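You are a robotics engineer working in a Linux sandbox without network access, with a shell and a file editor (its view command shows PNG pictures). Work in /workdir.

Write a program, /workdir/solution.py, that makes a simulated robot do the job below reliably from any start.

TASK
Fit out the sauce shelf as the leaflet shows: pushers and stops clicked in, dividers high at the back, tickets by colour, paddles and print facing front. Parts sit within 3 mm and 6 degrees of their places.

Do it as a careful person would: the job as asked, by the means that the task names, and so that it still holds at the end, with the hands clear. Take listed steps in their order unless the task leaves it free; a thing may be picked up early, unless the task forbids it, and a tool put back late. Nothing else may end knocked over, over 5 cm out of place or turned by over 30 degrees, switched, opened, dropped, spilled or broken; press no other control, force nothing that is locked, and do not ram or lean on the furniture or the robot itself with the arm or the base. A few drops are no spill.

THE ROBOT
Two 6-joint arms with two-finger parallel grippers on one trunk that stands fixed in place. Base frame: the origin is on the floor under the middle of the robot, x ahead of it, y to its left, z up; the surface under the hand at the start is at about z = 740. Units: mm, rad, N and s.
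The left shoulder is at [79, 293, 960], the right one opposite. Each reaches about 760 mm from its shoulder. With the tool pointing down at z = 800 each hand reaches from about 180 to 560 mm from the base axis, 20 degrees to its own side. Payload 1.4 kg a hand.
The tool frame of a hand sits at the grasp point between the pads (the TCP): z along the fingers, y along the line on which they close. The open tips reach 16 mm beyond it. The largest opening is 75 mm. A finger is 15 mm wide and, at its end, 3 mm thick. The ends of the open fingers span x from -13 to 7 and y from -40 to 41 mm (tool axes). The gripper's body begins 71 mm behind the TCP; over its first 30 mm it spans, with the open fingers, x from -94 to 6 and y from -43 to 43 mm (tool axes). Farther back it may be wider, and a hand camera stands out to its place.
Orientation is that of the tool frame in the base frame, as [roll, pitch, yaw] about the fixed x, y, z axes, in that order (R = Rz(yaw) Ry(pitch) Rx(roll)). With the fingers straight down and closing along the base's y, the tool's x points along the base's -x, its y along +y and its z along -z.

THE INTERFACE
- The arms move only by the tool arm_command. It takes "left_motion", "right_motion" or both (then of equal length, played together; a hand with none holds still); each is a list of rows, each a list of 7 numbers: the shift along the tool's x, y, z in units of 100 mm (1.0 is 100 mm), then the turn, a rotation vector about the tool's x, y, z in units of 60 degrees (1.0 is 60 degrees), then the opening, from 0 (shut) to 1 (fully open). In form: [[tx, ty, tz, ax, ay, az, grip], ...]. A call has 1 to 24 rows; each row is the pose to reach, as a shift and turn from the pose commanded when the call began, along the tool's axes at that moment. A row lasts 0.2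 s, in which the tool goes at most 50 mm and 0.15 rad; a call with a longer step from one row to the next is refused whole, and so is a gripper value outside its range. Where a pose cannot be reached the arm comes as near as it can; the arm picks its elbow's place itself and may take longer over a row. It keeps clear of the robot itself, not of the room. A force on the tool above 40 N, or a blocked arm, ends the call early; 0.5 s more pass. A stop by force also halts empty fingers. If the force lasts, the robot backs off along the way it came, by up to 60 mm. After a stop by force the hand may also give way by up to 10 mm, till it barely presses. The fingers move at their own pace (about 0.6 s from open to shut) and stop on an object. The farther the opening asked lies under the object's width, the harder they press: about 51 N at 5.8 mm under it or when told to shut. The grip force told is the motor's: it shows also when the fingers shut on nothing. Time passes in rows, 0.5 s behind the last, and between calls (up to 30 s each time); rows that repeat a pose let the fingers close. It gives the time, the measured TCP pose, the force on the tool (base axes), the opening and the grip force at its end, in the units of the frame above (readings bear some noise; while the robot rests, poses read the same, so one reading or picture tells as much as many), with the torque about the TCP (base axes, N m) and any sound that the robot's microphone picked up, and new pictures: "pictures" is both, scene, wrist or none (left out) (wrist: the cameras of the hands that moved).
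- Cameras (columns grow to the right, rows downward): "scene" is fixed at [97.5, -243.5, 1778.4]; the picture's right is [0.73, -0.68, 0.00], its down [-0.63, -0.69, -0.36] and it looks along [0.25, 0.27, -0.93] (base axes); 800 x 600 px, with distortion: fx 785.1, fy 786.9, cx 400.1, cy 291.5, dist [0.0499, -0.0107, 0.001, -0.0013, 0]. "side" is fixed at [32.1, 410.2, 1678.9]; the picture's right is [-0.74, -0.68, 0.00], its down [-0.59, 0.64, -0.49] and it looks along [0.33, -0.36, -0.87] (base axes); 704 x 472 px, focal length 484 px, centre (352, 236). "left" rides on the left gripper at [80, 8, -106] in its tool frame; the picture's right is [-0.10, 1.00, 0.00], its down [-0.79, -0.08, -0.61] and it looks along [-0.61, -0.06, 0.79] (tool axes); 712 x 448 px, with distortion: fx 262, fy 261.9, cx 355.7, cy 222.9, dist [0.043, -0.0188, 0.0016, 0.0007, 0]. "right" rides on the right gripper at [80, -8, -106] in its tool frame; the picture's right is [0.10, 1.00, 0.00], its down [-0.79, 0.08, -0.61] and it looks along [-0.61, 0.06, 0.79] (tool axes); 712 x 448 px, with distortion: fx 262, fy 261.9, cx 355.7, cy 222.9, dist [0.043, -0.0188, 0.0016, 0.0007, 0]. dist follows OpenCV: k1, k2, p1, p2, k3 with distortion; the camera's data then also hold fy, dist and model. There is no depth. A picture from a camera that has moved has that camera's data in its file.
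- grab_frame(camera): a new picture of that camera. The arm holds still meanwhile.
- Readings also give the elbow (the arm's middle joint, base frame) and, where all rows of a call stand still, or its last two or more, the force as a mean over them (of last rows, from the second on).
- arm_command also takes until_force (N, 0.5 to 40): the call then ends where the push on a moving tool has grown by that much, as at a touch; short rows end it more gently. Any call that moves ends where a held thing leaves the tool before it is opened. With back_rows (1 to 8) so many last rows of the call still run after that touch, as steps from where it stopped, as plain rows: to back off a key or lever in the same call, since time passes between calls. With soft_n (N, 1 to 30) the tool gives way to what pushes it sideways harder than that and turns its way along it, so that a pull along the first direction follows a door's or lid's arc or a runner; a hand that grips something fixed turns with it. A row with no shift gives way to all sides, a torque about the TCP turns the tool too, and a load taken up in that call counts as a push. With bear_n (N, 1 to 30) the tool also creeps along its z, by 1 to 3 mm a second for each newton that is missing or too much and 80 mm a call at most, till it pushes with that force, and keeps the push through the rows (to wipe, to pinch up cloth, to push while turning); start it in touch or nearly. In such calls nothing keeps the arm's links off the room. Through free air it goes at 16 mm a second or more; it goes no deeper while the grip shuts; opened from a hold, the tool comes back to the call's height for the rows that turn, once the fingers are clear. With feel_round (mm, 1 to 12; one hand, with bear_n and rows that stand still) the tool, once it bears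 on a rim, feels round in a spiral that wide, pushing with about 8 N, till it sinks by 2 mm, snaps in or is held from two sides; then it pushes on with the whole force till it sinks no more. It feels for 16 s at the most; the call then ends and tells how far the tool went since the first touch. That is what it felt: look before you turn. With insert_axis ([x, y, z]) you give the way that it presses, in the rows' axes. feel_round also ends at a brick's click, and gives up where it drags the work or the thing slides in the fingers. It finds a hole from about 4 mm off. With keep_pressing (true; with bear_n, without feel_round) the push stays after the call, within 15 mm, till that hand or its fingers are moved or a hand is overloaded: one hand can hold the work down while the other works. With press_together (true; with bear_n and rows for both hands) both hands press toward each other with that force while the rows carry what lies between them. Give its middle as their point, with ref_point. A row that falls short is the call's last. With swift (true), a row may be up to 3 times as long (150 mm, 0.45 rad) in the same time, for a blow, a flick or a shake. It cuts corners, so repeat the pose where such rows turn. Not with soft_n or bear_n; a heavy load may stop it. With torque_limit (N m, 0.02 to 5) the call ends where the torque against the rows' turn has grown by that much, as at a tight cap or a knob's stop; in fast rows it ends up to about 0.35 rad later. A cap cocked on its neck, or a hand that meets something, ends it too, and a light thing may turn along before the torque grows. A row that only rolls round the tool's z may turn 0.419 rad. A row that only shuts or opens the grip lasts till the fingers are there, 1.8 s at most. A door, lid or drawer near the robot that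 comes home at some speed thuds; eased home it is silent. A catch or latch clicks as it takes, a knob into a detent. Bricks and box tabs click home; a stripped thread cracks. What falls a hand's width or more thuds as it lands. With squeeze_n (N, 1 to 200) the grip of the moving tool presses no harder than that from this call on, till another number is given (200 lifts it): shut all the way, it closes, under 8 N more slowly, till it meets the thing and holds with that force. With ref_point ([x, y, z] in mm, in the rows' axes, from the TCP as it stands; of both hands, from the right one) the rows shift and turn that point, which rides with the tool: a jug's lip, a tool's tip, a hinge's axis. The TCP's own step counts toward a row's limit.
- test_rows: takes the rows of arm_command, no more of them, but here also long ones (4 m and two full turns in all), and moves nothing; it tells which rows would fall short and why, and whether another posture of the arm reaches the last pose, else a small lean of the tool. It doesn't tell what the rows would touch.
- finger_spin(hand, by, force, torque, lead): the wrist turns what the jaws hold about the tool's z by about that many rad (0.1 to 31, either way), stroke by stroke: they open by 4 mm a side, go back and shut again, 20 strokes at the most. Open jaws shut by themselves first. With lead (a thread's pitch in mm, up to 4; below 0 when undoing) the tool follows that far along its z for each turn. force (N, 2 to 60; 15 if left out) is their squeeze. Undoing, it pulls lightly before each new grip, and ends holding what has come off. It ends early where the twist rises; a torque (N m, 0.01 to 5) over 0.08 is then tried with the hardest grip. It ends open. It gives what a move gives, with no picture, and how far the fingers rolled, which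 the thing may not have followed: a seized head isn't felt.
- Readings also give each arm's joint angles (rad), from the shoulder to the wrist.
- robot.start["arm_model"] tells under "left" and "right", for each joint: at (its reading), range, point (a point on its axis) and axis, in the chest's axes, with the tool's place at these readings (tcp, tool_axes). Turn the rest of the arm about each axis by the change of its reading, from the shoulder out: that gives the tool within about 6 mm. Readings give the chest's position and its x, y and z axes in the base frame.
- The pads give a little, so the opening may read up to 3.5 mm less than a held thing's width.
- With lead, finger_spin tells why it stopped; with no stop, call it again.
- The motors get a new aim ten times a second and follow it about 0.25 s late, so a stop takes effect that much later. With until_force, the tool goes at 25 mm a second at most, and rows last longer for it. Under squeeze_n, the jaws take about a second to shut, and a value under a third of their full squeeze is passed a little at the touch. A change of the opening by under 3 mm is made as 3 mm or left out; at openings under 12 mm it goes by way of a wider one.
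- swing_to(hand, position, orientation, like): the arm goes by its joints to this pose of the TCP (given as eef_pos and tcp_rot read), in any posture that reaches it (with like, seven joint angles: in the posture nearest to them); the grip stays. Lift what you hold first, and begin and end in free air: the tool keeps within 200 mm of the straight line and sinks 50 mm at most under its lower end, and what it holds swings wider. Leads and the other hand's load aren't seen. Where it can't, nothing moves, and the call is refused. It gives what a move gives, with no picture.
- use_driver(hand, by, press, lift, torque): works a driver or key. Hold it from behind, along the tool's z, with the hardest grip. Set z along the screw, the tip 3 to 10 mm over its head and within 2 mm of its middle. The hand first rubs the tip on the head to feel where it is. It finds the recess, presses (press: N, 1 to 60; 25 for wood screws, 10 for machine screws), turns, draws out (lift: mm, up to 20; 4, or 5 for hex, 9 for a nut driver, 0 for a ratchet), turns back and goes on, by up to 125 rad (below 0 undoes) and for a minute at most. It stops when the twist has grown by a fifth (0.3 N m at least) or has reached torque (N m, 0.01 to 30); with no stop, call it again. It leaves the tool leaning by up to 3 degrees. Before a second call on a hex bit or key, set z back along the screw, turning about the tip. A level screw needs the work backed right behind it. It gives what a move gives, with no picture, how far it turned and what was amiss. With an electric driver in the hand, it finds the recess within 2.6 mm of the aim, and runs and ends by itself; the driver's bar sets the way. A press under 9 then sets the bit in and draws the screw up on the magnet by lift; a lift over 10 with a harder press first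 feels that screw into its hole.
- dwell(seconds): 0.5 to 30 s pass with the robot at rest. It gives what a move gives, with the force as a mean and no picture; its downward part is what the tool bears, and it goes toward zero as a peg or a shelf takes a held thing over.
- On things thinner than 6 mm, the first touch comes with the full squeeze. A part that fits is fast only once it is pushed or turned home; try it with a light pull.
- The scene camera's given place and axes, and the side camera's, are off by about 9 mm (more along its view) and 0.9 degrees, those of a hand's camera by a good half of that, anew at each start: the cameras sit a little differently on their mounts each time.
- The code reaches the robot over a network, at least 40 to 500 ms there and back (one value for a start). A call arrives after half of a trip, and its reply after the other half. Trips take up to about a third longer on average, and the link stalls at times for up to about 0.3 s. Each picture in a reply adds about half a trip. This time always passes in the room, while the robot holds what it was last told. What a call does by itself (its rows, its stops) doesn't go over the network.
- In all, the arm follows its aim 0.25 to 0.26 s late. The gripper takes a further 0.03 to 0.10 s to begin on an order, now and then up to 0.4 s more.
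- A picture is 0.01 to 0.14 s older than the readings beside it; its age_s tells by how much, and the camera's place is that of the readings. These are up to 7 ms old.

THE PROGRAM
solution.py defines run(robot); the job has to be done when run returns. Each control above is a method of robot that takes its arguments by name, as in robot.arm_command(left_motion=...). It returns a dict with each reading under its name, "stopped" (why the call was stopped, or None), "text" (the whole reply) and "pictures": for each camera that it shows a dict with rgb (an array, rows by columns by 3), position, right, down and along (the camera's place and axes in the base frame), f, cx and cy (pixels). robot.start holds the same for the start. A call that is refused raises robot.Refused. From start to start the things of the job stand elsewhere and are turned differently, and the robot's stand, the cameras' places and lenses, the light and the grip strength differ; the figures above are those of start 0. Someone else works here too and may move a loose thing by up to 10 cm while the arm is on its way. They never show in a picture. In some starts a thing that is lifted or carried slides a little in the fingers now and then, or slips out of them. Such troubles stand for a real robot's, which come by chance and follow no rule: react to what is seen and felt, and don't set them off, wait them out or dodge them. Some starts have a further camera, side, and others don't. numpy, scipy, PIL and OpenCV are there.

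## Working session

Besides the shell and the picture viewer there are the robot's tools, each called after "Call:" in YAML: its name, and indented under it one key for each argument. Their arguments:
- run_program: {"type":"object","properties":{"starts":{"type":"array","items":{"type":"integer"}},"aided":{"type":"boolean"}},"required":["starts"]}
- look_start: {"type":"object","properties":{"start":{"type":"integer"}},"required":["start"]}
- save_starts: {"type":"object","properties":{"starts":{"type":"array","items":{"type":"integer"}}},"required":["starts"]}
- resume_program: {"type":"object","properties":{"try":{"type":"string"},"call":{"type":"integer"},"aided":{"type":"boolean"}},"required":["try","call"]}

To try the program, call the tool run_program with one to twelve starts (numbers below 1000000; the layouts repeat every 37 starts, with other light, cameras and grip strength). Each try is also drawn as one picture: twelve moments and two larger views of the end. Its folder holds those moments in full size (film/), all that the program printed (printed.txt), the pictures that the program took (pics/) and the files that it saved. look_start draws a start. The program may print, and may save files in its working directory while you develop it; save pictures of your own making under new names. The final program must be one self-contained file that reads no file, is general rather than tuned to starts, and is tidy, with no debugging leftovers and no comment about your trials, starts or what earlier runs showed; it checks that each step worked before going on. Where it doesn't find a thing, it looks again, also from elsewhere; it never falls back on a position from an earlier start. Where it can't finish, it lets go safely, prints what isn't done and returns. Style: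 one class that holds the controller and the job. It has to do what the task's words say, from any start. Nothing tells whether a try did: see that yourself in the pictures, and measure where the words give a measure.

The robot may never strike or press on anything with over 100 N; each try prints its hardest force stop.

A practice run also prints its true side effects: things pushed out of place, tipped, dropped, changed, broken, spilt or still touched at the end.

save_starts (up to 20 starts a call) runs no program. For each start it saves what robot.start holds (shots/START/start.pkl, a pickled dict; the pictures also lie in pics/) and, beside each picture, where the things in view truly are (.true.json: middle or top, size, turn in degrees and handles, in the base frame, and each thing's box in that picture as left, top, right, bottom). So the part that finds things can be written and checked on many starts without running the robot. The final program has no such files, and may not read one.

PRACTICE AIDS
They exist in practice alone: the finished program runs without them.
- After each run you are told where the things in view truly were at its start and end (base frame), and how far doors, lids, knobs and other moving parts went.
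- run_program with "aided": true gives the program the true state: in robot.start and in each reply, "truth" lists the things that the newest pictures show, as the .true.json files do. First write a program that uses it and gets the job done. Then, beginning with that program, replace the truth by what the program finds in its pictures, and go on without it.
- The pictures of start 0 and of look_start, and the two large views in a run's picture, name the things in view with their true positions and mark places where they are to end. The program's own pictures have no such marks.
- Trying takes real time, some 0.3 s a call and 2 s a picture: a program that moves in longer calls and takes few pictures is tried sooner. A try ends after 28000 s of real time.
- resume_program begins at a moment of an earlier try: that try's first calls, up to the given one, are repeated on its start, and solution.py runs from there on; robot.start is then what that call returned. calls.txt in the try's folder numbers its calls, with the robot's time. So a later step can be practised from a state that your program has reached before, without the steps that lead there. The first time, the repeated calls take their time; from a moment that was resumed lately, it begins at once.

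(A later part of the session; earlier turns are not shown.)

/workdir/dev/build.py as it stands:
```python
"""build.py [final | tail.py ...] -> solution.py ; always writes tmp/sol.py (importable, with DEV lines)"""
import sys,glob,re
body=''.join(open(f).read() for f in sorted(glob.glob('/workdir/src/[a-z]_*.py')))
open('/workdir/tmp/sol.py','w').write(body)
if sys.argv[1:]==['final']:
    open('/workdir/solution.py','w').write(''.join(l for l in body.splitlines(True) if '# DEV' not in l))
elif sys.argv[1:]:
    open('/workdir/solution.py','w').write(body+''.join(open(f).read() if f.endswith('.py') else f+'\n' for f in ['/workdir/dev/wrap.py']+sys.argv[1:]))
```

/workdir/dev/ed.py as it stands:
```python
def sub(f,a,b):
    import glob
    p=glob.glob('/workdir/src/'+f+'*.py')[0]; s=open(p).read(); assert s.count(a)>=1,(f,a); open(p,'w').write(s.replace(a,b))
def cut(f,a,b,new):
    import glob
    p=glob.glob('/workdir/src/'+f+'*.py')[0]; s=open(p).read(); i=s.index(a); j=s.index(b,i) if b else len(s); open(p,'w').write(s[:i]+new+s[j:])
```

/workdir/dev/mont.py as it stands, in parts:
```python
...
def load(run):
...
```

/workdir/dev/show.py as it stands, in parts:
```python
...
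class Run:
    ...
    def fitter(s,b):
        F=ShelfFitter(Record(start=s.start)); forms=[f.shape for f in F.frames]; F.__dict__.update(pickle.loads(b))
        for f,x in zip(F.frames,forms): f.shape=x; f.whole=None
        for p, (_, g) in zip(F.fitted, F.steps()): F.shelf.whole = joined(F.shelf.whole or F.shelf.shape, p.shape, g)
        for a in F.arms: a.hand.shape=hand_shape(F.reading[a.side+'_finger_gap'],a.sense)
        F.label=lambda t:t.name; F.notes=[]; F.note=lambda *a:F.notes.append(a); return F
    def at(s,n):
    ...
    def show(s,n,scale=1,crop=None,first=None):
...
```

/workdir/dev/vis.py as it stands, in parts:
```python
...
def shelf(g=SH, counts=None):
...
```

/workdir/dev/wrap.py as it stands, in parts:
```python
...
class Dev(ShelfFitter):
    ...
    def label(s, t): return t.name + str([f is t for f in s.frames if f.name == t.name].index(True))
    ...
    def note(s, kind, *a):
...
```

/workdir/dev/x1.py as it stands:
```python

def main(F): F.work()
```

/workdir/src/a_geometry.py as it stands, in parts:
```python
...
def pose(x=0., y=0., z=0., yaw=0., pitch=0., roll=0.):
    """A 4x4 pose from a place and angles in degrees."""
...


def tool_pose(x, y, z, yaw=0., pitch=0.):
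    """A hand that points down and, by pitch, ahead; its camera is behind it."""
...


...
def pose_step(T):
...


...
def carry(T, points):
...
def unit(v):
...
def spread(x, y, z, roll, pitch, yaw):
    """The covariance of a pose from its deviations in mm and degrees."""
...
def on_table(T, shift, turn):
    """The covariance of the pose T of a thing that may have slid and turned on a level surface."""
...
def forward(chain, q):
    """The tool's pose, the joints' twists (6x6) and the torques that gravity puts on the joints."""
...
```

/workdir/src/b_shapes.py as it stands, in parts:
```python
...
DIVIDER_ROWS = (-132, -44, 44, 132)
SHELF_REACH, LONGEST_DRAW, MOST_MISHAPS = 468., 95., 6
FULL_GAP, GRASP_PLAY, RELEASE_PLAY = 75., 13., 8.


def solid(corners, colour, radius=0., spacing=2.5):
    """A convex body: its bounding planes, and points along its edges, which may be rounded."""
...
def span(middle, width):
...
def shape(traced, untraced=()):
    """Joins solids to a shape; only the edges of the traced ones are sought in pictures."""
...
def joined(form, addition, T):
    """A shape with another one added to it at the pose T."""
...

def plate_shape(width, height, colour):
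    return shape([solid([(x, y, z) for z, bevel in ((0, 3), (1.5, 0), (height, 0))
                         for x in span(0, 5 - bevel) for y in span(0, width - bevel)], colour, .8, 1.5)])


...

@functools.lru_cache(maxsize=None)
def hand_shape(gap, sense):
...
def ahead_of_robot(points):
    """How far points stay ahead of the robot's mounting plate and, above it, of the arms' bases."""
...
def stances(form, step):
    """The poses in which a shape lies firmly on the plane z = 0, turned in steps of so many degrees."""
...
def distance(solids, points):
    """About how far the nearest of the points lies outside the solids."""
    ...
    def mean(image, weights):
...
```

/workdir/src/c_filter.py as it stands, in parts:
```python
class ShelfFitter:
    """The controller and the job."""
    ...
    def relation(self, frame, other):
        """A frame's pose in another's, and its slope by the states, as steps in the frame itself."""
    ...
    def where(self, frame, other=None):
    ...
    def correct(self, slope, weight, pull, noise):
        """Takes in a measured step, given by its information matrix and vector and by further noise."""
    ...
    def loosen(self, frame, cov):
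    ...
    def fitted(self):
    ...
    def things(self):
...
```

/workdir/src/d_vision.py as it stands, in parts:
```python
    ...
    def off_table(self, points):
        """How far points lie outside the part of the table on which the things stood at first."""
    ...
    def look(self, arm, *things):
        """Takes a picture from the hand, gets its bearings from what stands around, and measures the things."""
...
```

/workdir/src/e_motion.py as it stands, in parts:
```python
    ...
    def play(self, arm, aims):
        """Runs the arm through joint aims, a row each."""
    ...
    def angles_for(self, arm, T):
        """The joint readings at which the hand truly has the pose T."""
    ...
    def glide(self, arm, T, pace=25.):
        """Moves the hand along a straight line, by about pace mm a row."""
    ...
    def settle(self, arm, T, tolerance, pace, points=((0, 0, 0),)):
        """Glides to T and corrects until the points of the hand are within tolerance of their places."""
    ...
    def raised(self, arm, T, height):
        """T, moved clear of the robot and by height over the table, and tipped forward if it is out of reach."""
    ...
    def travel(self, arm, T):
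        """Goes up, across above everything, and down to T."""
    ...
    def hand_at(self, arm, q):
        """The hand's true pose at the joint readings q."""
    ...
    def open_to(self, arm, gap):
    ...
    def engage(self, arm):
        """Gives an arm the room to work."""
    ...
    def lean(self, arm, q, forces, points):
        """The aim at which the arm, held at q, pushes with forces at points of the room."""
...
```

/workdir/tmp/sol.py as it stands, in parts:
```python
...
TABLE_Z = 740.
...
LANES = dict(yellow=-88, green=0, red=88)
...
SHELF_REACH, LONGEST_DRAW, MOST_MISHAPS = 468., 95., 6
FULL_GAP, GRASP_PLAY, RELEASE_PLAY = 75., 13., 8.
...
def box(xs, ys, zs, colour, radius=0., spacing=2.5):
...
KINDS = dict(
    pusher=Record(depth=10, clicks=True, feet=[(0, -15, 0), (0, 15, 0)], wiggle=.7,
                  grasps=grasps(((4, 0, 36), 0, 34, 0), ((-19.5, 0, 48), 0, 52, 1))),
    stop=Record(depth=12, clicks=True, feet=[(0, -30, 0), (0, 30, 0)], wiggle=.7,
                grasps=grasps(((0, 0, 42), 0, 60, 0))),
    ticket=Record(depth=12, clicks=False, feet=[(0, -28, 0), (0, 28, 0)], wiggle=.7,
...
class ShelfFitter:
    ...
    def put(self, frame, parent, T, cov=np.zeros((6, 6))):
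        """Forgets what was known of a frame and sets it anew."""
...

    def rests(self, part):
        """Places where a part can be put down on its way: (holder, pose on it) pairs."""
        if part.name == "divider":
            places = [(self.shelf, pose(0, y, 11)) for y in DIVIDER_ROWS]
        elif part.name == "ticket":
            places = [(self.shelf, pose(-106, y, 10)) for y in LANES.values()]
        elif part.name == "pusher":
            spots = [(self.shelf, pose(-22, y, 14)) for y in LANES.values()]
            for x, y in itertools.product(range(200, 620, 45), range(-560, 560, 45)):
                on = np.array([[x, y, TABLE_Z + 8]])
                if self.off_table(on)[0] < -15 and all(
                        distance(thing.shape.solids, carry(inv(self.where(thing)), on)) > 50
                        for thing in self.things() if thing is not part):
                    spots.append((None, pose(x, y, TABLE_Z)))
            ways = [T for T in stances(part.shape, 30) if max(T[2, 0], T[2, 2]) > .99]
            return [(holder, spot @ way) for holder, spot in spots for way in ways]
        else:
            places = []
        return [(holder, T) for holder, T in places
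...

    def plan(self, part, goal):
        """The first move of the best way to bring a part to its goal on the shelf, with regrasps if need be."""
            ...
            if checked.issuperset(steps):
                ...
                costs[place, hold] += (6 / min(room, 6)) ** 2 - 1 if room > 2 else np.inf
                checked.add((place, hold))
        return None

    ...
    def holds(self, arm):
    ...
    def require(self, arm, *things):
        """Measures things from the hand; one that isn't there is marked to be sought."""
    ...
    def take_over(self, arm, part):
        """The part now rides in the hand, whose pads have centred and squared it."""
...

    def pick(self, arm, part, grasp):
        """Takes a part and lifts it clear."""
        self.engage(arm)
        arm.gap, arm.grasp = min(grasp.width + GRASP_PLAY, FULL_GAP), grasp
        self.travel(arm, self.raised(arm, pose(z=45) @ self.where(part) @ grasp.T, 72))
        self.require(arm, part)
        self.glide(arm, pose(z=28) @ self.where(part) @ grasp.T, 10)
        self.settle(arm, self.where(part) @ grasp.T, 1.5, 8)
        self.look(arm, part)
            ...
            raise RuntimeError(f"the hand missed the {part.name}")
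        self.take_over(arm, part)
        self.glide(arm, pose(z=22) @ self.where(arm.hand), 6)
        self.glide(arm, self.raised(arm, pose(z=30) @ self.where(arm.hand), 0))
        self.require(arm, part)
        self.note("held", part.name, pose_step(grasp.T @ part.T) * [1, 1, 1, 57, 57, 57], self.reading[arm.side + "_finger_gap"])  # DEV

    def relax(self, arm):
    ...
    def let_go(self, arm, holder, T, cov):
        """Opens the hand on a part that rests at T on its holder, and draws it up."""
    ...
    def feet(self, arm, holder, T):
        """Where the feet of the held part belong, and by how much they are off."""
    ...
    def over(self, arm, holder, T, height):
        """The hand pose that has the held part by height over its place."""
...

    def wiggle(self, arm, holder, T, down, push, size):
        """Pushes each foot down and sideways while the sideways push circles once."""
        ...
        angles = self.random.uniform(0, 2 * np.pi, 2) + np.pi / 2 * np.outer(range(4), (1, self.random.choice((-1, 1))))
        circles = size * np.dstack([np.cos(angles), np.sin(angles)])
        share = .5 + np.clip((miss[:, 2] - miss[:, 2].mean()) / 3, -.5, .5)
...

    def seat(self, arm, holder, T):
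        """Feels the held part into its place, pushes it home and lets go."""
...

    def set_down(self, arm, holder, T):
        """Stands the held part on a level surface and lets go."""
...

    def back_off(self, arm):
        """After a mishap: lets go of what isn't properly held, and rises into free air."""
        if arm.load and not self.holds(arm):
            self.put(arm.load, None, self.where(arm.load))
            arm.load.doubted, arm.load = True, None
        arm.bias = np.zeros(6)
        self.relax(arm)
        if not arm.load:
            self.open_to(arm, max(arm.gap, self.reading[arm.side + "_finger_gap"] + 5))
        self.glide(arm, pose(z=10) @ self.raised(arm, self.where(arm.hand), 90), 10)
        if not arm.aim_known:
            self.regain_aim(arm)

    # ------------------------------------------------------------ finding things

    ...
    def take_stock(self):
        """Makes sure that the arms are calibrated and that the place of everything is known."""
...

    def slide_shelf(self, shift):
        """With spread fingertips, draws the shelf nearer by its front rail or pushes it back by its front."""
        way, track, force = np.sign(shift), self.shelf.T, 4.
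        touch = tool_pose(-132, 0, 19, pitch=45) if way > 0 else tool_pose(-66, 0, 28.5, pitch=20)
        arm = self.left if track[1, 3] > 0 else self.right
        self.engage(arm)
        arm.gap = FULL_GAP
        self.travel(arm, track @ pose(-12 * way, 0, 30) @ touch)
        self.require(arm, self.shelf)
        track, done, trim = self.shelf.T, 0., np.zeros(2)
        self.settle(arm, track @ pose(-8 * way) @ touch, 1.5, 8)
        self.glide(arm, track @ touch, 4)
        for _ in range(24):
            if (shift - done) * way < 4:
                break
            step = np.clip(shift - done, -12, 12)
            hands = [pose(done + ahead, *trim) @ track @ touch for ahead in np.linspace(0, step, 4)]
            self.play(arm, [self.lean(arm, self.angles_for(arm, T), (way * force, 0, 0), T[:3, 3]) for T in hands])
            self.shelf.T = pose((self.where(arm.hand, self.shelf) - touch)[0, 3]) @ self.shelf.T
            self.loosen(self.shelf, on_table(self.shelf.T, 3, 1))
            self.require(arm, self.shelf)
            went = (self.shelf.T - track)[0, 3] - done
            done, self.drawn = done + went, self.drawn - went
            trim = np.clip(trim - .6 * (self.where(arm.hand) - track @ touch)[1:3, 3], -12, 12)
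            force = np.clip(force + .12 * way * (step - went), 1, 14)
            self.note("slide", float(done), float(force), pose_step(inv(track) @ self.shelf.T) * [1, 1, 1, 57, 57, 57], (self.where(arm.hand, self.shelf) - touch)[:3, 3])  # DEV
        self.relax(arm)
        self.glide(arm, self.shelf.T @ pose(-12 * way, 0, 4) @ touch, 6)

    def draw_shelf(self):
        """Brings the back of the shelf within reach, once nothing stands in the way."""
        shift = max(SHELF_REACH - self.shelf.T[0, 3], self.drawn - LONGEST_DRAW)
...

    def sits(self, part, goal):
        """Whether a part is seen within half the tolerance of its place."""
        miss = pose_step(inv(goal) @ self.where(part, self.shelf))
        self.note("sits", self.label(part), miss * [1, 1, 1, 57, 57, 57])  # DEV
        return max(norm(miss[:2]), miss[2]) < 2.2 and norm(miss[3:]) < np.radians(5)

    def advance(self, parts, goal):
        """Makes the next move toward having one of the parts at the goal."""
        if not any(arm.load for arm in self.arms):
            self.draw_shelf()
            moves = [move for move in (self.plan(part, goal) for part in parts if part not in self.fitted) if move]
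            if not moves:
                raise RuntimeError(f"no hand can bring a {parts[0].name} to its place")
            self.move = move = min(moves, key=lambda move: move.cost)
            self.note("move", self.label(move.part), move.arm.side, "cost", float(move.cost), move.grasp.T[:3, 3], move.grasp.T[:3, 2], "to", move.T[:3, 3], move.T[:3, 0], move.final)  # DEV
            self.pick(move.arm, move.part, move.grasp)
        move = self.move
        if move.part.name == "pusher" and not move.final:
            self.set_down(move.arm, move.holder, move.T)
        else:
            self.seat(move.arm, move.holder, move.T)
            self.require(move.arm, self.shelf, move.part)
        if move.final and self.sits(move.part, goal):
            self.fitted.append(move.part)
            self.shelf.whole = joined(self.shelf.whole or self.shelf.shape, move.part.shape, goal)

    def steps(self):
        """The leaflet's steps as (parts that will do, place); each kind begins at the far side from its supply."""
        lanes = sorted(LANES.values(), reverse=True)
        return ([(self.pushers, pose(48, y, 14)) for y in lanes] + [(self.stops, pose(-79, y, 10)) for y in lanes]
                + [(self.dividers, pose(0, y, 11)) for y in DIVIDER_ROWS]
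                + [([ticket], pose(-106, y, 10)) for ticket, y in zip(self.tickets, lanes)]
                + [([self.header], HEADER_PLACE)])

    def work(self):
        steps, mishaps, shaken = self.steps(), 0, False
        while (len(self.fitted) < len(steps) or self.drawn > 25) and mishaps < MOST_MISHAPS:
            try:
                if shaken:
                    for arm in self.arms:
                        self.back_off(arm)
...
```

View /workdir/tmp/a.png

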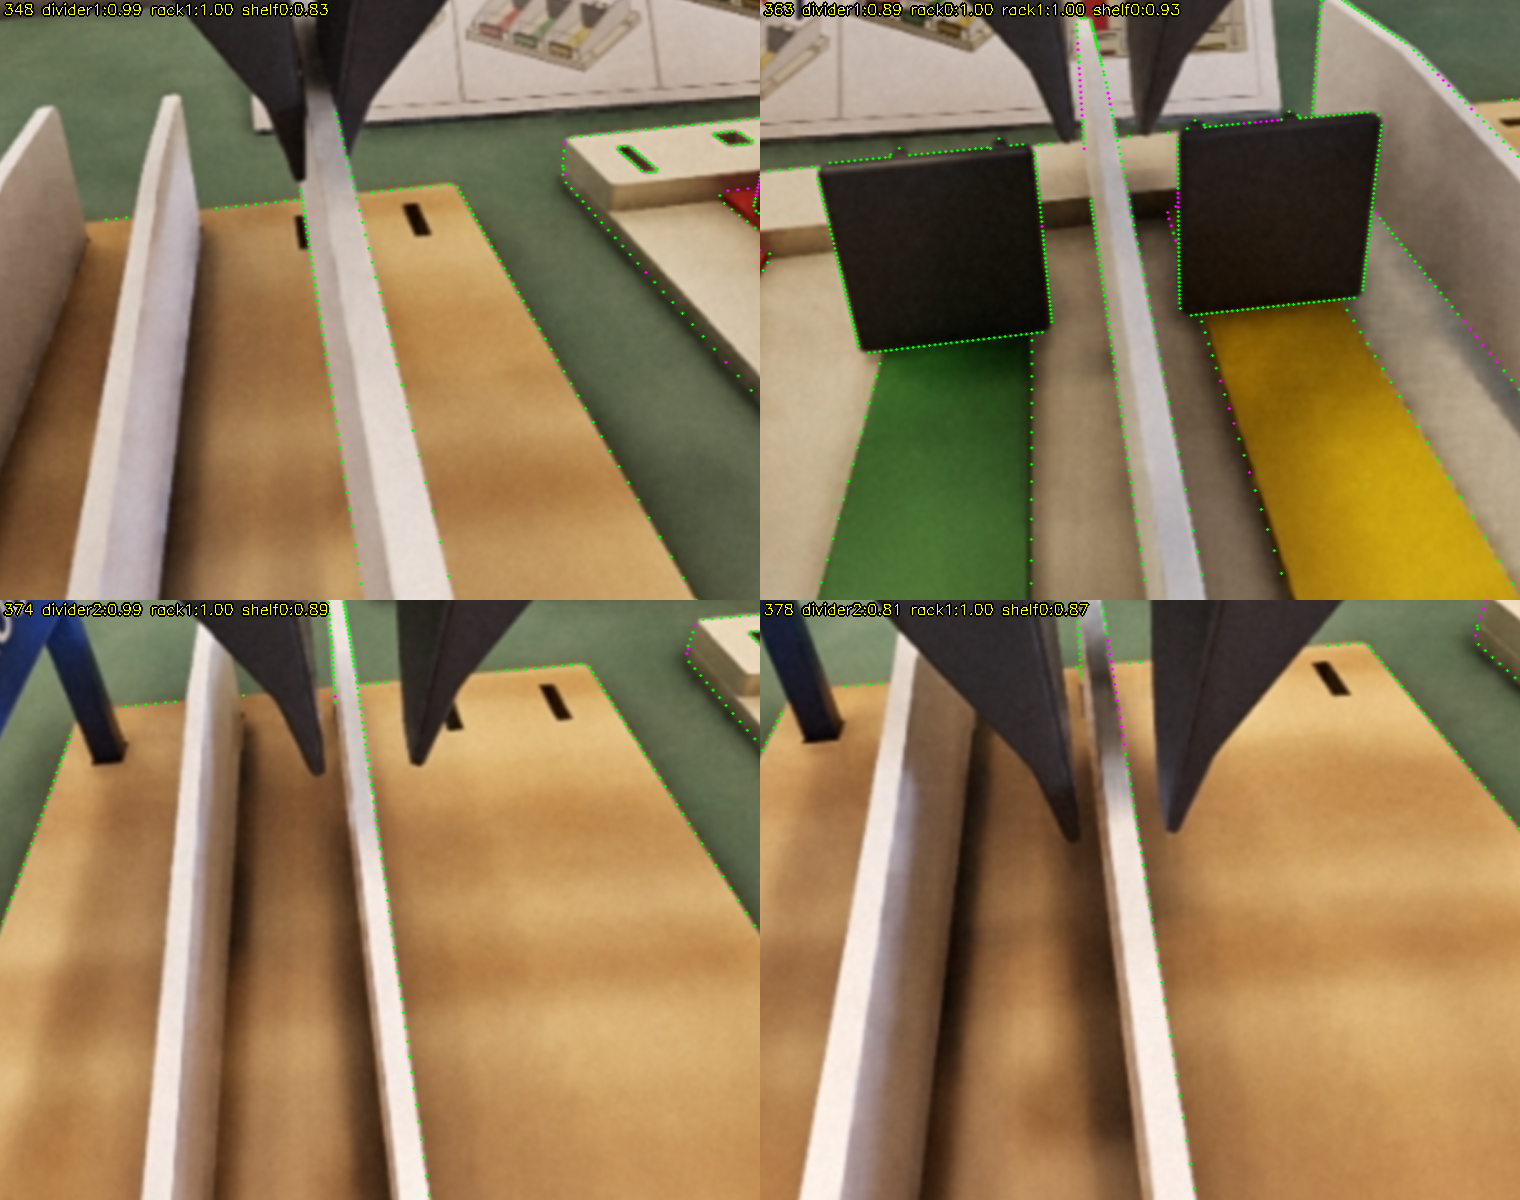

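```bash
cd /workdir && export OMP_NUM_THREADS=1 && cat > tmp/ed2.py <<'E'
import sys; sys.path.insert(0,'dev')
from ed import *
cut('b','def plate_shape','@functools','''def post(x, y, length, width, height, colour, radius):
    """An upright with a bevelled foot."""
    return solid([(a, b, z) for z, bevel in ((0, 3), (1.5, 0), (height, 0))
                  for a in span(x, length - bevel) for b in span(y, width - bevel)], colour, radius, 1.5)


def plate_shape(width, height, colour):
    return shape([post(0, 0, 5, width, height, colour, .8)])


def divider_shape():
    profile = ((-104, 11), (104, 11), (104, 68), (53, 68), (-104, 40))
    return shape([solid([(x, y, z) for x, z in profile for y in (-2.5, 2.5)], "clear", 1)]
                 + [post(x, 0, 20, 5, 13, "clear", .7) for x in (-93, 93)])


def header_shape():
    return shape([box((-5, 5), (-100, 100), (82, 118), "blue", 1.5)]
                 + [post(0, y, 10, 10, 85, "blue", 1.2) for y in (-88, 88)])


''')
sub('g','''    def pick(self, arm, part, grasp):
        """Takes a part and lifts it clear."""
''','''    def grip(self, arm, part, grasp):
''')
sub('g','''        self.take_over(arm, part)
        self.glide(arm, pose(z=22)''','''        self.take_over(arm, part)

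    def lift(self, arm):
        self.glide(arm, pose(z=22)''')
sub('g','''        self.require(arm, part)
        self.note("held", part.name, pose_step(grasp.T @ part.T)''','''        self.require(arm, arm.load)
        self.note("held", arm.load.name, pose_step(arm.grasp.T @ arm.load.T)''')
cut('g','    def seat(','    def set_down','''    def is_in(self, part, holder, T):
        """Whether the feet of a part are down in the place T."""
        miss = carry(self.where(part, holder) - T, KINDS[part.name].feet)
        return miss[:, 2].max() < 4 and norm(miss, axis=1).max() < 9

    def feel_in(self, arm, holder, T):
        """Lowers the held part on its place and wiggles it for as long as it sinks."""
        kind, push, heights = KINDS[arm.load.name], np.zeros((2, 2)), []
        self.settle(arm, self.over(arm, holder, T, kind.depth + 3), 1.5, 6, carry(arm.load.T, kind.feet))
        self.glide(arm, self.over(arm, holder, T, kind.depth - 2.5), 3)
        miss = self.feet(arm, holder, T)[1]
        self.note("above", miss.ravel())  # DEV
        while not heights or miss[:, 2].max() > 4 and (len(heights) < 5 or heights[-1] < heights[-3] - .8):
            miss = self.wiggle(arm, holder, T, 7 if miss[:, 2].max() < kind.depth - 3 else 4, push)
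            push = np.clip(push - .1 * np.clip(miss[:, :2], -2, 2), -1, 1)
            heights.append(miss[:, 2].mean())
        self.loosen(holder, on_table(holder.T, .7, .2))

    def gauge(self, arm, holder, T):
        """A foot that stays out stands on the rim, which tells how far from the camera the held part is."""
        part, kind = arm.load, KINDS[arm.load.name]
        ray = np.r_[unit(self.where(arm.camera, part)[:3, 3]), 0, 0, 0]
        self.loosen(part, 4 * np.outer(ray, ray))
        heights = self.feet(arm, holder, T)[1][:, 2]
        rise = np.r_[0, 0, 1, np.cross(kind.feet[heights.argmax()], (0, 0, 1))]
        before = part.T  # DEV
        self.correct(self.relation(part, holder)[1], np.outer(rise, rise),
                     rise * np.clip(kind.depth - .7 - heights.max(), -3, 3), 0)
        self.note("gauge", heights, pose_step(inv(before) @ part.T) * [1, 1, 1, 57, 57, 57])  # DEV

    def press_home(self, arm, holder, T):
        """Pushes the held part down; one that should click gets more and more force until it does."""
        if not KINDS[arm.load.name].clicks:
            self.wiggle(arm, holder, T, 8)
            return True
        for force in (14, 22, 30, 36):
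            self.wiggle(arm, holder, T, force)
            if arm.load.clicked:
                return True
        return False

    def seat(self, arm, holder, T):
        """Feels the held part into its place, a little farther off at each try, pushes it home and lets go."""
        part, kind = arm.load, KINDS[arm.load.name]
        if not self.is_in(part, holder, T):
            part.clicked = False
            self.travel(arm, self.over(arm, holder, T, kind.depth + 14))
            self.require(arm, holder, part)
        for scatter in (0, 0, .7, 1.2, 1.5, 1.5):
            if not self.is_in(part, holder, T):
                self.feel_in(arm, holder, pose(*self.random.normal(0, scatter, 2)) @ T)
            if not self.is_in(part, holder, T):
                self.require(arm, holder, part)
                self.gauge(arm, holder, T)
            elif self.press_home(arm, holder, T):
                return self.let_go(arm, holder, T, SEATED)
            self.relax(arm)
            self.glide(arm, self.over(arm, holder, T, kind.depth + 6), 6)
        raise RuntimeError(f"the {part.name} doesn't go in")

''')
sub('g','def wiggle(self, arm, holder, T, down, push, size):','def wiggle(self, arm, holder, T, down, push=np.zeros((2, 2))):')
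sub('g','circles = size * ','circles = KINDS[arm.load.name].wiggle * ')
cut('g','    def back_off',None,'''    def back_off(self, arm):
        """After a mishap: lets go of what isn't properly held or is in its place already, and rises into free air."""
        arm.bias = np.zeros(6)
        if arm.load and not self.holds(arm):
            self.put(arm.load, None, self.where(arm.load))
            arm.load.doubted, arm.load = True, None
        if arm.load and self.move.holder and self.is_in(arm.load, self.move.holder, self.move.T):
            self.let_go(arm, self.move.holder, self.move.T, SEATED)
        self.relax(arm)
        if not arm.load:
            self.open_to(arm, max(arm.gap, self.reading[arm.side + "_finger_gap"] + 5))
        self.glide(arm, self.raised(arm, pose(z=10) @ self.where(arm.hand), 90), 10)

''')
sub('b','''FULL_GAP, GRASP_PLAY, RELEASE_PLAY = 75., 13., 8.
''','''FULL_GAP, GRASP_PLAY, RELEASE_PLAY = 75., 13., 8.
SEATED = spread(.5, .5, 1.5, 2, 2, 1)
''')
# planning
cut('f','            spots = [(self.shelf, pose(-22','            ways =','''            spots = [(self.shelf, pose(-22, y, 14)) for y in LANES.values()]
            spots += [(None, spot) for spot in self.free_spots(part)]
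''')
sub('f','''    def rests(self, part):''','''    def can_press(self, arm, place, grasp):
        """Whether the aim that gives a clicking part its hardest push stays clear of the robot."""
        aim = self.lean(arm, self.angles_for(arm, place @ grasp.T), (0, 0, -30), place[:3, 3])
        return ahead_of_robot(carry(self.hand_at(arm, aim), [*arm.hand.shape.corners, *arm.housing.corners])) > -5

    def free_spots(self, part):
        """Spots on the table that are clear of all other things."""
        others = [(thing.shape.solids, inv(self.where(thing))) for thing in self.things() if thing is not part]
        points = np.array(list(itertools.product(range(200, 620, 45), range(-560, 560, 45), [TABLE_Z + 8])))
        return [pose(*point[:2], TABLE_Z) for point in points[self.off_table(points) < -15]
                if all(distance(solids, carry(T, [point])) > 50 for solids, T in others)]

    def rests(self, part):''')
sub('f','''                checked.add((place, hold))''','''                if place == 1 and KINDS[part.name].clicks and not self.can_press(arm, poses[1], grasp):
                    costs[place, hold] += 8
                checked.add((place, hold))''')
# job
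cut('h','    def slide_shelf','    def draw_shelf','''    def slide_shelf(self, shift):
        """With spread fingertips, draws the shelf nearer by its front rail or pushes it back by its front."""
        way, track, force = np.sign(shift), self.shelf.T, 7.
        touch = tool_pose(-132, 0, 19, pitch=45) if way > 0 else tool_pose(-66, 0, 28.5, pitch=20)
        heading = np.array((1, 0, 0) if way > 0 else (-1, 0, -.3))
        arm = self.left if track[1, 3] > 0 else self.right
        self.engage(arm)
        arm.gap = FULL_GAP
        self.travel(arm, track @ pose(-12 * way, 0, 30) @ touch)
        self.require(arm, self.shelf)
        track, done, trim = self.shelf.T, 0., np.zeros(2)
        self.settle(arm, track @ pose(-8 * way) @ touch, 1.5, 8)
        self.glide(arm, track @ touch, 4)
        while (shift - done) * way > 5 and force < 22:
            step = np.clip(shift - done, -12, 12)
            hands = [pose(done + ahead, *trim) @ track @ touch for ahead in np.linspace(0, step, 4)]
            self.play(arm, [self.lean(arm, self.angles_for(arm, T), force * heading, T[:3, 3]) for T in hands])
            self.shelf.T = pose((self.where(arm.hand, self.shelf) - touch)[0, 3]) @ self.shelf.T
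            self.loosen(self.shelf, on_table(self.shelf.T, 3, 1))
            self.require(arm, self.shelf)
            went = (self.shelf.T - track)[0, 3] - done
            done, self.drawn = done + went, self.drawn - went
            trim = np.clip(trim - .3 * (self.where(arm.hand) - track @ touch)[1:3, 3], -8, 8)
            force = max(force + 1.6 * (1 - went / step), 1)
            self.note("slide", float(done), float(force), pose_step(inv(track) @ self.shelf.T) * [1, 1, 1, 57, 57, 57], (self.where(arm.hand, self.shelf) - touch)[:3, 3])  # DEV
        self.relax(arm)
        self.glide(arm, self.shelf.T @ pose(-12 * way, 0, 4) @ touch, 6)
        if force >= 22:
            raise RuntimeError("the shelf doesn't slide")

''')
cut('h','    def sits(',None,'''    def sits(self, part, goal):
        """Whether a part is seen well within the tolerance of its place, and has clicked if it should."""
        T = self.where(part, self.shelf)
        shift, turn = carry(T - goal, part.shape.middle), pose_step(inv(goal) @ T)[3:]
        self.note("sits", self.label(part), shift, turn * 57)  # DEV
        return (max(norm(shift[:2]), shift[2]) < 2.3 and norm(turn) < np.radians(4.5)
                and (part.clicked or not KINDS[part.name].clicks))

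    def record(self, step, part):
        """Notes which part, if any, fills a step's place; the shelf is then recognised with it."""
        step.fitted, self.shelf.whole = part, self.shelf.shape
        for done in self.steps:
            if done.fitted:
                self.shelf.whole = joined(self.shelf.whole, done.fitted.shape, done.goal)

    def choose(self, step):
        """The best next move for a step; a part that is at the place already comes before any other."""
        parts = [part for part in step.parts if part not in self.fitted()]
        there = [part for part in parts if norm((self.where(part, self.shelf) - step.goal)[:3, 3]) < 25]
        moves = [move for move in (self.plan(part, step.goal) for part in there or parts) if move]
        if not moves:
            raise RuntimeError(f"no hand can bring a {parts[0].name} to its place")
        return min(moves, key=lambda move: move.cost)

    def advance(self, step):
        """Makes the next move toward filling a step's place."""
        self.inspected = False
        if not any(arm.load for arm in self.arms):
            self.draw_shelf()
            self.move = move = self.choose(step)
            self.note("move", self.label(move.part), move.arm.side, "cost", float(move.cost), move.grasp.T[:3, 3], move.grasp.T[:3, 2], "to", move.T[:3, 3], move.T[:3, 0], move.final)  # DEV
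            self.grip(move.arm, move.part, move.grasp)
            if not (move.final and self.is_in(move.part, self.shelf, move.T)):
                self.lift(move.arm)
        move = self.move
        if move.part.name == "pusher" and not move.final:
            self.set_down(move.arm, move.holder, move.T)
        else:
            self.seat(move.arm, move.holder, move.T)
            self.require(move.arm, self.shelf, move.part)
        if move.final:
            if not self.sits(move.part, step.goal):
                raise RuntimeError(f"the {move.part.name} doesn't sit right")
            self.record(step, move.part)

    def inspect(self):
        """Looks at the finished shelf from both sides and reopens each step whose part has shifted."""
        for part in self.fitted():
            self.loosen(part, SEATED)
        for arm in self.arms:
            self.engage(arm)
            arm.gap = 0.
            spot = self.shelf.T @ tool_pose(-130, 90 * arm.sense, 0, -25 * arm.sense, 15)
            self.travel(arm, self.raised(arm, spot, 140))
            self.look(arm, *self.fitted())
        for step in self.steps:
            if not self.sits(step.fitted, step.goal):
                self.record(step, None)
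        self.inspected = True

    def undone(self):
        return [step for step in self.steps if not step.fitted]

    def proceed(self):
        """Does the next piece of the job; False once there is none left."""
        self.note("mark", len(self.fitted()))  # DEV
        self.take_stock()
        if self.undone():
            self.advance(self.undone()[0])
        elif self.drawn > 25:
            self.slide_shelf(self.drawn - 8)
        elif not self.inspected:
            self.inspect()
        else:
            return False
        return True

    def put_away(self, arm):
        """Puts what the hand still holds down on the nearest free spot of the table."""
        part, T = arm.load, self.where(arm.load)
        spot = min(self.free_spots(part), key=lambda spot: norm((spot - T)[:2, 3]), default=T)
        corners = carry(T, part.shape.corners)
        self.set_down(arm, None, pose(*spot[:2, 3] - corners.mean(0)[:2], TABLE_Z - corners[:, 2].min()) @ T)

    def attempt(self, action, *arguments):
        """Runs an action, and gives None if it meets with a mishap."""
        try:
            return action(*arguments)
        except (RuntimeError, self.robot.Refused) as mishap:
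            print("Mishap:", mishap)
            self.note("MISHAP", str(mishap))  # DEV
            return None

    def work(self):
        mishaps = 0
        for _ in range(MOST_MOVES):
            outcome = self.attempt(self.proceed)
            if outcome is None:
                mishaps += 1
                for arm in self.arms:
                    self.attempt(self.back_off, arm)
            if outcome is False or mishaps == MOST_MISHAPS:
                break
        for arm in sorted(self.arms, key=lambda arm: not arm.load):
            if arm.load:
                self.attempt(self.put_away, arm)
            self.attempt(self.park, arm)
        if self.undone():
            print("Not fitted:", ", ".join(step.parts[0].name for step in self.undone()))
        if self.drawn > 25:
            print("The shelf has not been pushed back to its place.")


def run(robot):
    ShelfFitter(robot).work()
''')
sub('b','SHELF_REACH, LONGEST_DRAW, MOST_MISHAPS = 468., 95., 6','SHELF_REACH, LONGEST_DRAW, MOST_MOVES, MOST_MISHAPS = 468., 95., 70, 8')
E
python tmp/ed2.py
python - <<'E'
for f in ('dev/wrap.py','dev/show.py'):
    s=open(f).read()
    s=s.replace("for p, (_, g) in zip(F.fitted, F.steps()): F.shelf.whole = joined(F.shelf.whole or F.shelf.shape, p.shape, g)","F.record(F.steps[0], F.steps[0].fitted)")
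    open(f,'w').write(s)
E
python dev/build.py dev/x1.py; cat tmp/u4.py; cat > tmp/w5.py <<'E'
import sys; sys.path[:0]=['/workdir/dev','/workdir/tmp']
from show import *
R=Run('026_start2'); F,v=R.at(min(R.snaps,key=lambda n:abs(n-200))); a=F.left
q=np.array([-0.39,0.36,2.38,0.14,-0.23,-0.23]); P=carry(F.hand_at(a,q),[*a.hand.shape.corners,*a.housing.corners]); print(ahead_of_robot(P),P[P[:,0].argmin()], P[-8:], a.base.T[:3,3], a.errors[0])
place=F.shelf.T@pose(-79,88,10)
for f in (0,14,22,30):
    aim=F.lean(a,F.angles_for(a,place@a.grasp.T),(0,0,-f),place[:3,3]); print(f,ahead_of_robot(carry(F.hand_at(a,aim),[*a.hand.shape.corners,*a.housing.corners])),ahead_of_robot(carry(forward(a.chain,aim)[0],[*a.hand.shape.corners,*a.housing.corners])))
E
python tmp/w5.py
```

```text
import sys,pickle,time; sys.path[:0]=['tmp','dev']
from show import *
from summ import truth
for i in map(int,sys.argv[1:]):
    s=pickle.load(open(f'shots/{i}/start.pkl','rb')); TT=truth(i); t0=time.time()
    c=np.array([t for t in TT if 'header' in t['name']][0]['centre'][:2])+[10,-393]
    F=ShelfFitter(Record(start=s)); F.shelf.T=pose(*c,740); F.small_rack.T=pose(*(c+(55,-295)),740); F.long_rack.T=pose(*(c+(-10,305)),740)
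    for p,t in zip(F.pushers,[t for t in TT if t['name']=='pusher']): p.T=pusher_T(t)
    F.table=ConvexHull(np.vstack([carry(F.where(t),t.shape.corners)[:,:2] for t in F.things()])).equations
    o=[]
    for parts,goal in F.steps():
        if F.shelf.T[0,3]>478: F.shelf.T[0,3]=472; o.append('DRAW')
        for _ in range(5):
            M=[m for m in (F.plan(p,goal) for p in parts if p not in F.fitted and F.known(p)) if m]
            if not M: o.append('FAIL'); break
            m=min(M,key=lambda m:m.cost); H=F.where(m.part)@m.grasp.T; F.put(m.part,m.holder,m.T)
            o.append('%s%s%d%s%s'%(m.part.name[0].upper(),m.arm.side[0],round(np.degrees(np.arctan2(-H[2,0],-H[2,2]))),'*' if m.grasp.cost else '','' if m.final else '>'))
            if m.final: F.fitted.append(m.part); break
    print(i,c,*o,'%.1fs'%(time.time()-t0),flush=True)
-18.972166734266352 [141.03 213.25 819.12] [[177.9  209.75 834.23]
 [193.3  213.41 797.49]
 [179.92 253.39 839.42]
 [195.32 257.05 802.68]
 [141.03 213.25 819.12]
 [156.42 216.91 782.39]
 [143.05 256.9  824.32]
 [158.45 260.56 787.58]] [ 46.23 300.65 961.32] [-0.01  0.01  0.   -0.07  0.   -0.06]
0 55.832631383513245 59.325034783406295
14 4.504088091406686 8.255832502341093
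22 -23.46331907332248 -19.112251993150153
30 -49.71844793490149 -44.45200791816744
```

```bash
cd /workdir && export OMP_NUM_THREADS=1 && python - <<'E'
import sys; sys.path.insert(0,'dev')
from ed import *
sub('f','carry(self.hand_at(arm, aim), [*arm','carry(forward(arm.chain, aim)[0], [*arm')
s=open('tmp/u4.py').read()
i=s.index("    o=[]")
s=s[:i]+'''    o=[]
    if i%2:
        S=stances(F.pushers[0].shape,45); rg=np.random.default_rng(i)
        for p in F.pushers: p.T=pose(*p.T[:2,3],740)@S[rg.integers(len(S))]; o.append(str(p.T[2,:3].round(1)))
    for step in F.steps:
        if F.shelf.T[0,3]>478: F.shelf.T[0,3]=472; o.append('DRAW')
        for _ in range(5):
            try: m=F.choose(step)
            except RuntimeError: o.append('FAIL'); break
            H=F.where(m.part)@m.grasp.T; F.put(m.part,m.holder,m.T)
            o.append('%s%s%d%s%s'%(m.part.name[0].upper(),m.arm.side[0],round(np.degrees(np.arctan2(-H[2,0],-H[2,2]))),'*' if m.grasp.cost else '','>' if not m.final else '!' if KINDS[m.part.name].clicks and not F.can_press(m.arm,F.where(m.part),m.grasp) else ''))
            if m.final: step.fitted=m.part; break
    print(i,c,*o,'%.1fs'%(time.time()-t0),flush=True)
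'''
open('tmp/u4.py','w').write(s)
E
python dev/build.py dev/x1.py; (python tmp/u4.py 0 2 4 6 8 10 > tmp/o1 & python tmp/u4.py 1 3 5 7 9 11 13 > tmp/o2; wait); cat tmp/o1 tmp/o2
```

```text
0 [410.  60.] Pl15 Pr0> Pl15 Pr45> Pr15 Sr15 Sr15 Sr15 Dl23 Dl15 Dl15 Dl15* Tr15 Tr15 Tr15 Hl23 4.2s
2 [460. 110.] Pl7 Pr38* Pr15> Pl15 Sl38! Sr23 Sr23 Dl23 Dl15 Dl15 Dl15* Tr45 Tr23 Tr23 Hl45 3.4s
4 [510. -40.] DRAW Pr30* Pr8> Pr45> Pr15 Pr15> Pr45> Pr15 Sr15 Sr23 Sr23 Dl45* Dl30 Dl23 Dl15* Tr23 Tr30 Tr23 Hl60* 7.8s
6 [410.  10.] Pr23* Pr-7> Pr15 Pr-7> Pr15 Sr15 Sr15 Sr15 Dl30 Dl15 Dl15 Dl15* Tr15 Tr15 Tr15 Hl30 4.7s
8 [410. -90.] Pr15 Pr0 Pr-7 Sr15 Sr15 Sr15 Dr30 Dl30 Dl15 Dl15* Tr15 Tr15 Tr15 Hl45 3.6s
10 [560.  10.] DRAW Pr38* Pr23* Pr15 Sr23 Sr23 Sr38! Dl38 Dl23 Dl23 Dl15* Tr30 Tr38 Tr23 Hl52* 2.3s
1 [510.  60.] [-0.3  1.   0. ] [-0.3  1.   0. ] [-0.3 -1.   0. ] DRAW Pl45*> Pl15 FAIL FAIL Sr30 Sr23 Sr30 Dl30 Dl23 Dl15 Dl15* Tr23 Tr30 Tr23 Hl52 2.9s
3 [510.  60.] [-1.  -0.  -0.2] [1. 0. 0.] [1. 0. 0.] DRAW Pr45> Pl15 Pr15> Pr-37> Pl15 FAIL Sr30 Sr23 Sr30 Dl30 Dl23 Dl15 Dl15* Tr30 Tr30 Tr23 Hl52 4.8s
5 [560.  10.] [-0.3 -1.   0. ] [-1.  -0.  -0.2] [1. 0. 0.] DRAW Pr45> Pl15 Pr45*> Pr23* FAIL Sr23 Sr23 Sr38! Dl38 Dl23 Dl23 Dl15* Tr30 Tr38 Tr23 Hl52* 3.4s
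7 [510.  60.] [-1.  -0.  -0.2] [-0.3 -1.   0. ] [-0.3 -1.   0. ] DRAW Pr45*> Pl15 Pr45*> Pr30* FAIL Sr30 Sr23 Sr30 Dl30 Dl23 Dl15 Dl15* Tr30 Tr30 Tr23 Hl52 3.7s
9 [410.  60.] [-0.3  1.   0. ] [-1.  -0.  -0.2] [-1.  -0.  -0.2] Pr45*> Pl15 FAIL FAIL Sr15 Sr15 Sr15 Dl23 Dl15 Dl15 Dl15* Tr15 Tr15 Tr15 Hl23 4.1s
11 [560. -90.] [1. 0. 0.] [1. 0. 0.] [-0.3 -1.   0. ] DRAW Pr15> Pr-37> Pl30* Pr8> Pr52> Pr15 FAIL Sr23 Sr23 Sr38! Dr52* Dl45 Dl23 Dl15* Tr23 Tr38 Tr23 Hl60* 5.7s
13 [460. 110.] [-1.  -0.  -0.2] [-1.  -0.  -0.2] [-1.  -0.  -0.2] FAIL FAIL FAIL Sl38! Sr23 Sr23 Dl23 Dl15 Dl15 Dl15* Tr45 Tr23 Tr23 Hl45 2.4s
```

```bash
cd /workdir && export OMP_NUM_THREADS=1 && python - <<'E'
import sys; sys.path.insert(0,'dev')
from ed import *
sub('f','''            ways = [T for T in stances(part.shape, 30) if max(T[2, 0], T[2, 2]) > .99]''','''            ups = np.array([(0, 0, 1), (1, 0, 0), self.where(part)[2, :3]])
            ways = [T for T in stances(part.shape, 30) if (ups @ T[2, :3]).max() > .95]''')
E
python dev/build.py dev/x1.py; (python tmp/u4.py 1 3 5 7 > tmp/o1 & python tmp/u4.py 9 11 13 > tmp/o2; wait); cat tmp/o1 tmp/o2
```

```text
1 [510.  60.] [-0.3  1.   0. ] [-0.3  1.   0. ] [-0.3 -1.   0. ] DRAW Pl45*> Pl15 Pr8*> Pr52*> Pl15 Pr8*> Pr45*> Pr23* Sr30 Sr23 Sr30 Dl30 Dl23 Dl15 Dl15* Tr30 Tr30 Tr23 Hl52 24.9s
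3 [510.  60.] [-1.  -0.  -0.2] [1. 0. 0.] [1. 0. 0.] DRAW Pr45> Pl15 Pr15> Pr-37> Pl15 Pr10*> Pr-48* Sr30 Sr23 Sr30 Dl30 Dl23 Dl15 Dl15* Tr30 Tr30 Tr23 Hl52 9.2s
5 [560.  10.] [-0.3 -1.   0. ] [-1.  -0.  -0.2] [1. 0. 0.] DRAW Pr45> Pl15 Pr18*> Pr-48* Pr45*> Pr15 Sr23 Sr23 Sr38! Dl38 Dl23 Dl23 Dl15* Tr30 Tr38 Tr23 Hl52* 6.3s
7 [510.  60.] [-1.  -0.  -0.2] [-0.3 -1.   0. ] [-0.3 -1.   0. ] DRAW Pr45*> Pl15 Pr45*> Pr30* FAIL Sr30 Sr23 Sr30 Dl30 Dl23 Dl15 Dl15* Tr30 Tr30 Tr23 Hl52 6.4s
9 [410.  60.] [-0.3  1.   0. ] [-1.  -0.  -0.2] [-1.  -0.  -0.2] Pr18*> Pr-48* Pr-48* Pr45*> Pr15 Sr15 Sr15 Sr15 Dl23 Dl15 Dl15 Dl15* Tr15 Tr15 Tr15 Hl23 12.3s
11 [560. -90.] [1. 0. 0.] [1. 0. 0.] [-0.3 -1.   0. ] DRAW Pr15> Pr-37> Pl30* Pr8> Pr52> Pr15 Pr23*> Pr45*> Pr15 Sr23 Sr23 Sr38! Dr52* Dl45 Dl23 Dl15* Tr30 Tr38 Tr23 Hl60* 17.8s
13 [460. 110.] [-1.  -0.  -0.2] [-1.  -0.  -0.2] [-1.  -0.  -0.2] Pr18*> Pl-48* Pr10*> Pr-48* Pr3*> Pr-48* Sl38! Sr23 Sr23 Dl23 Dl15 Dl15 Dl15* Tr45 Tr23 Tr23 Hl45 9.8s
```

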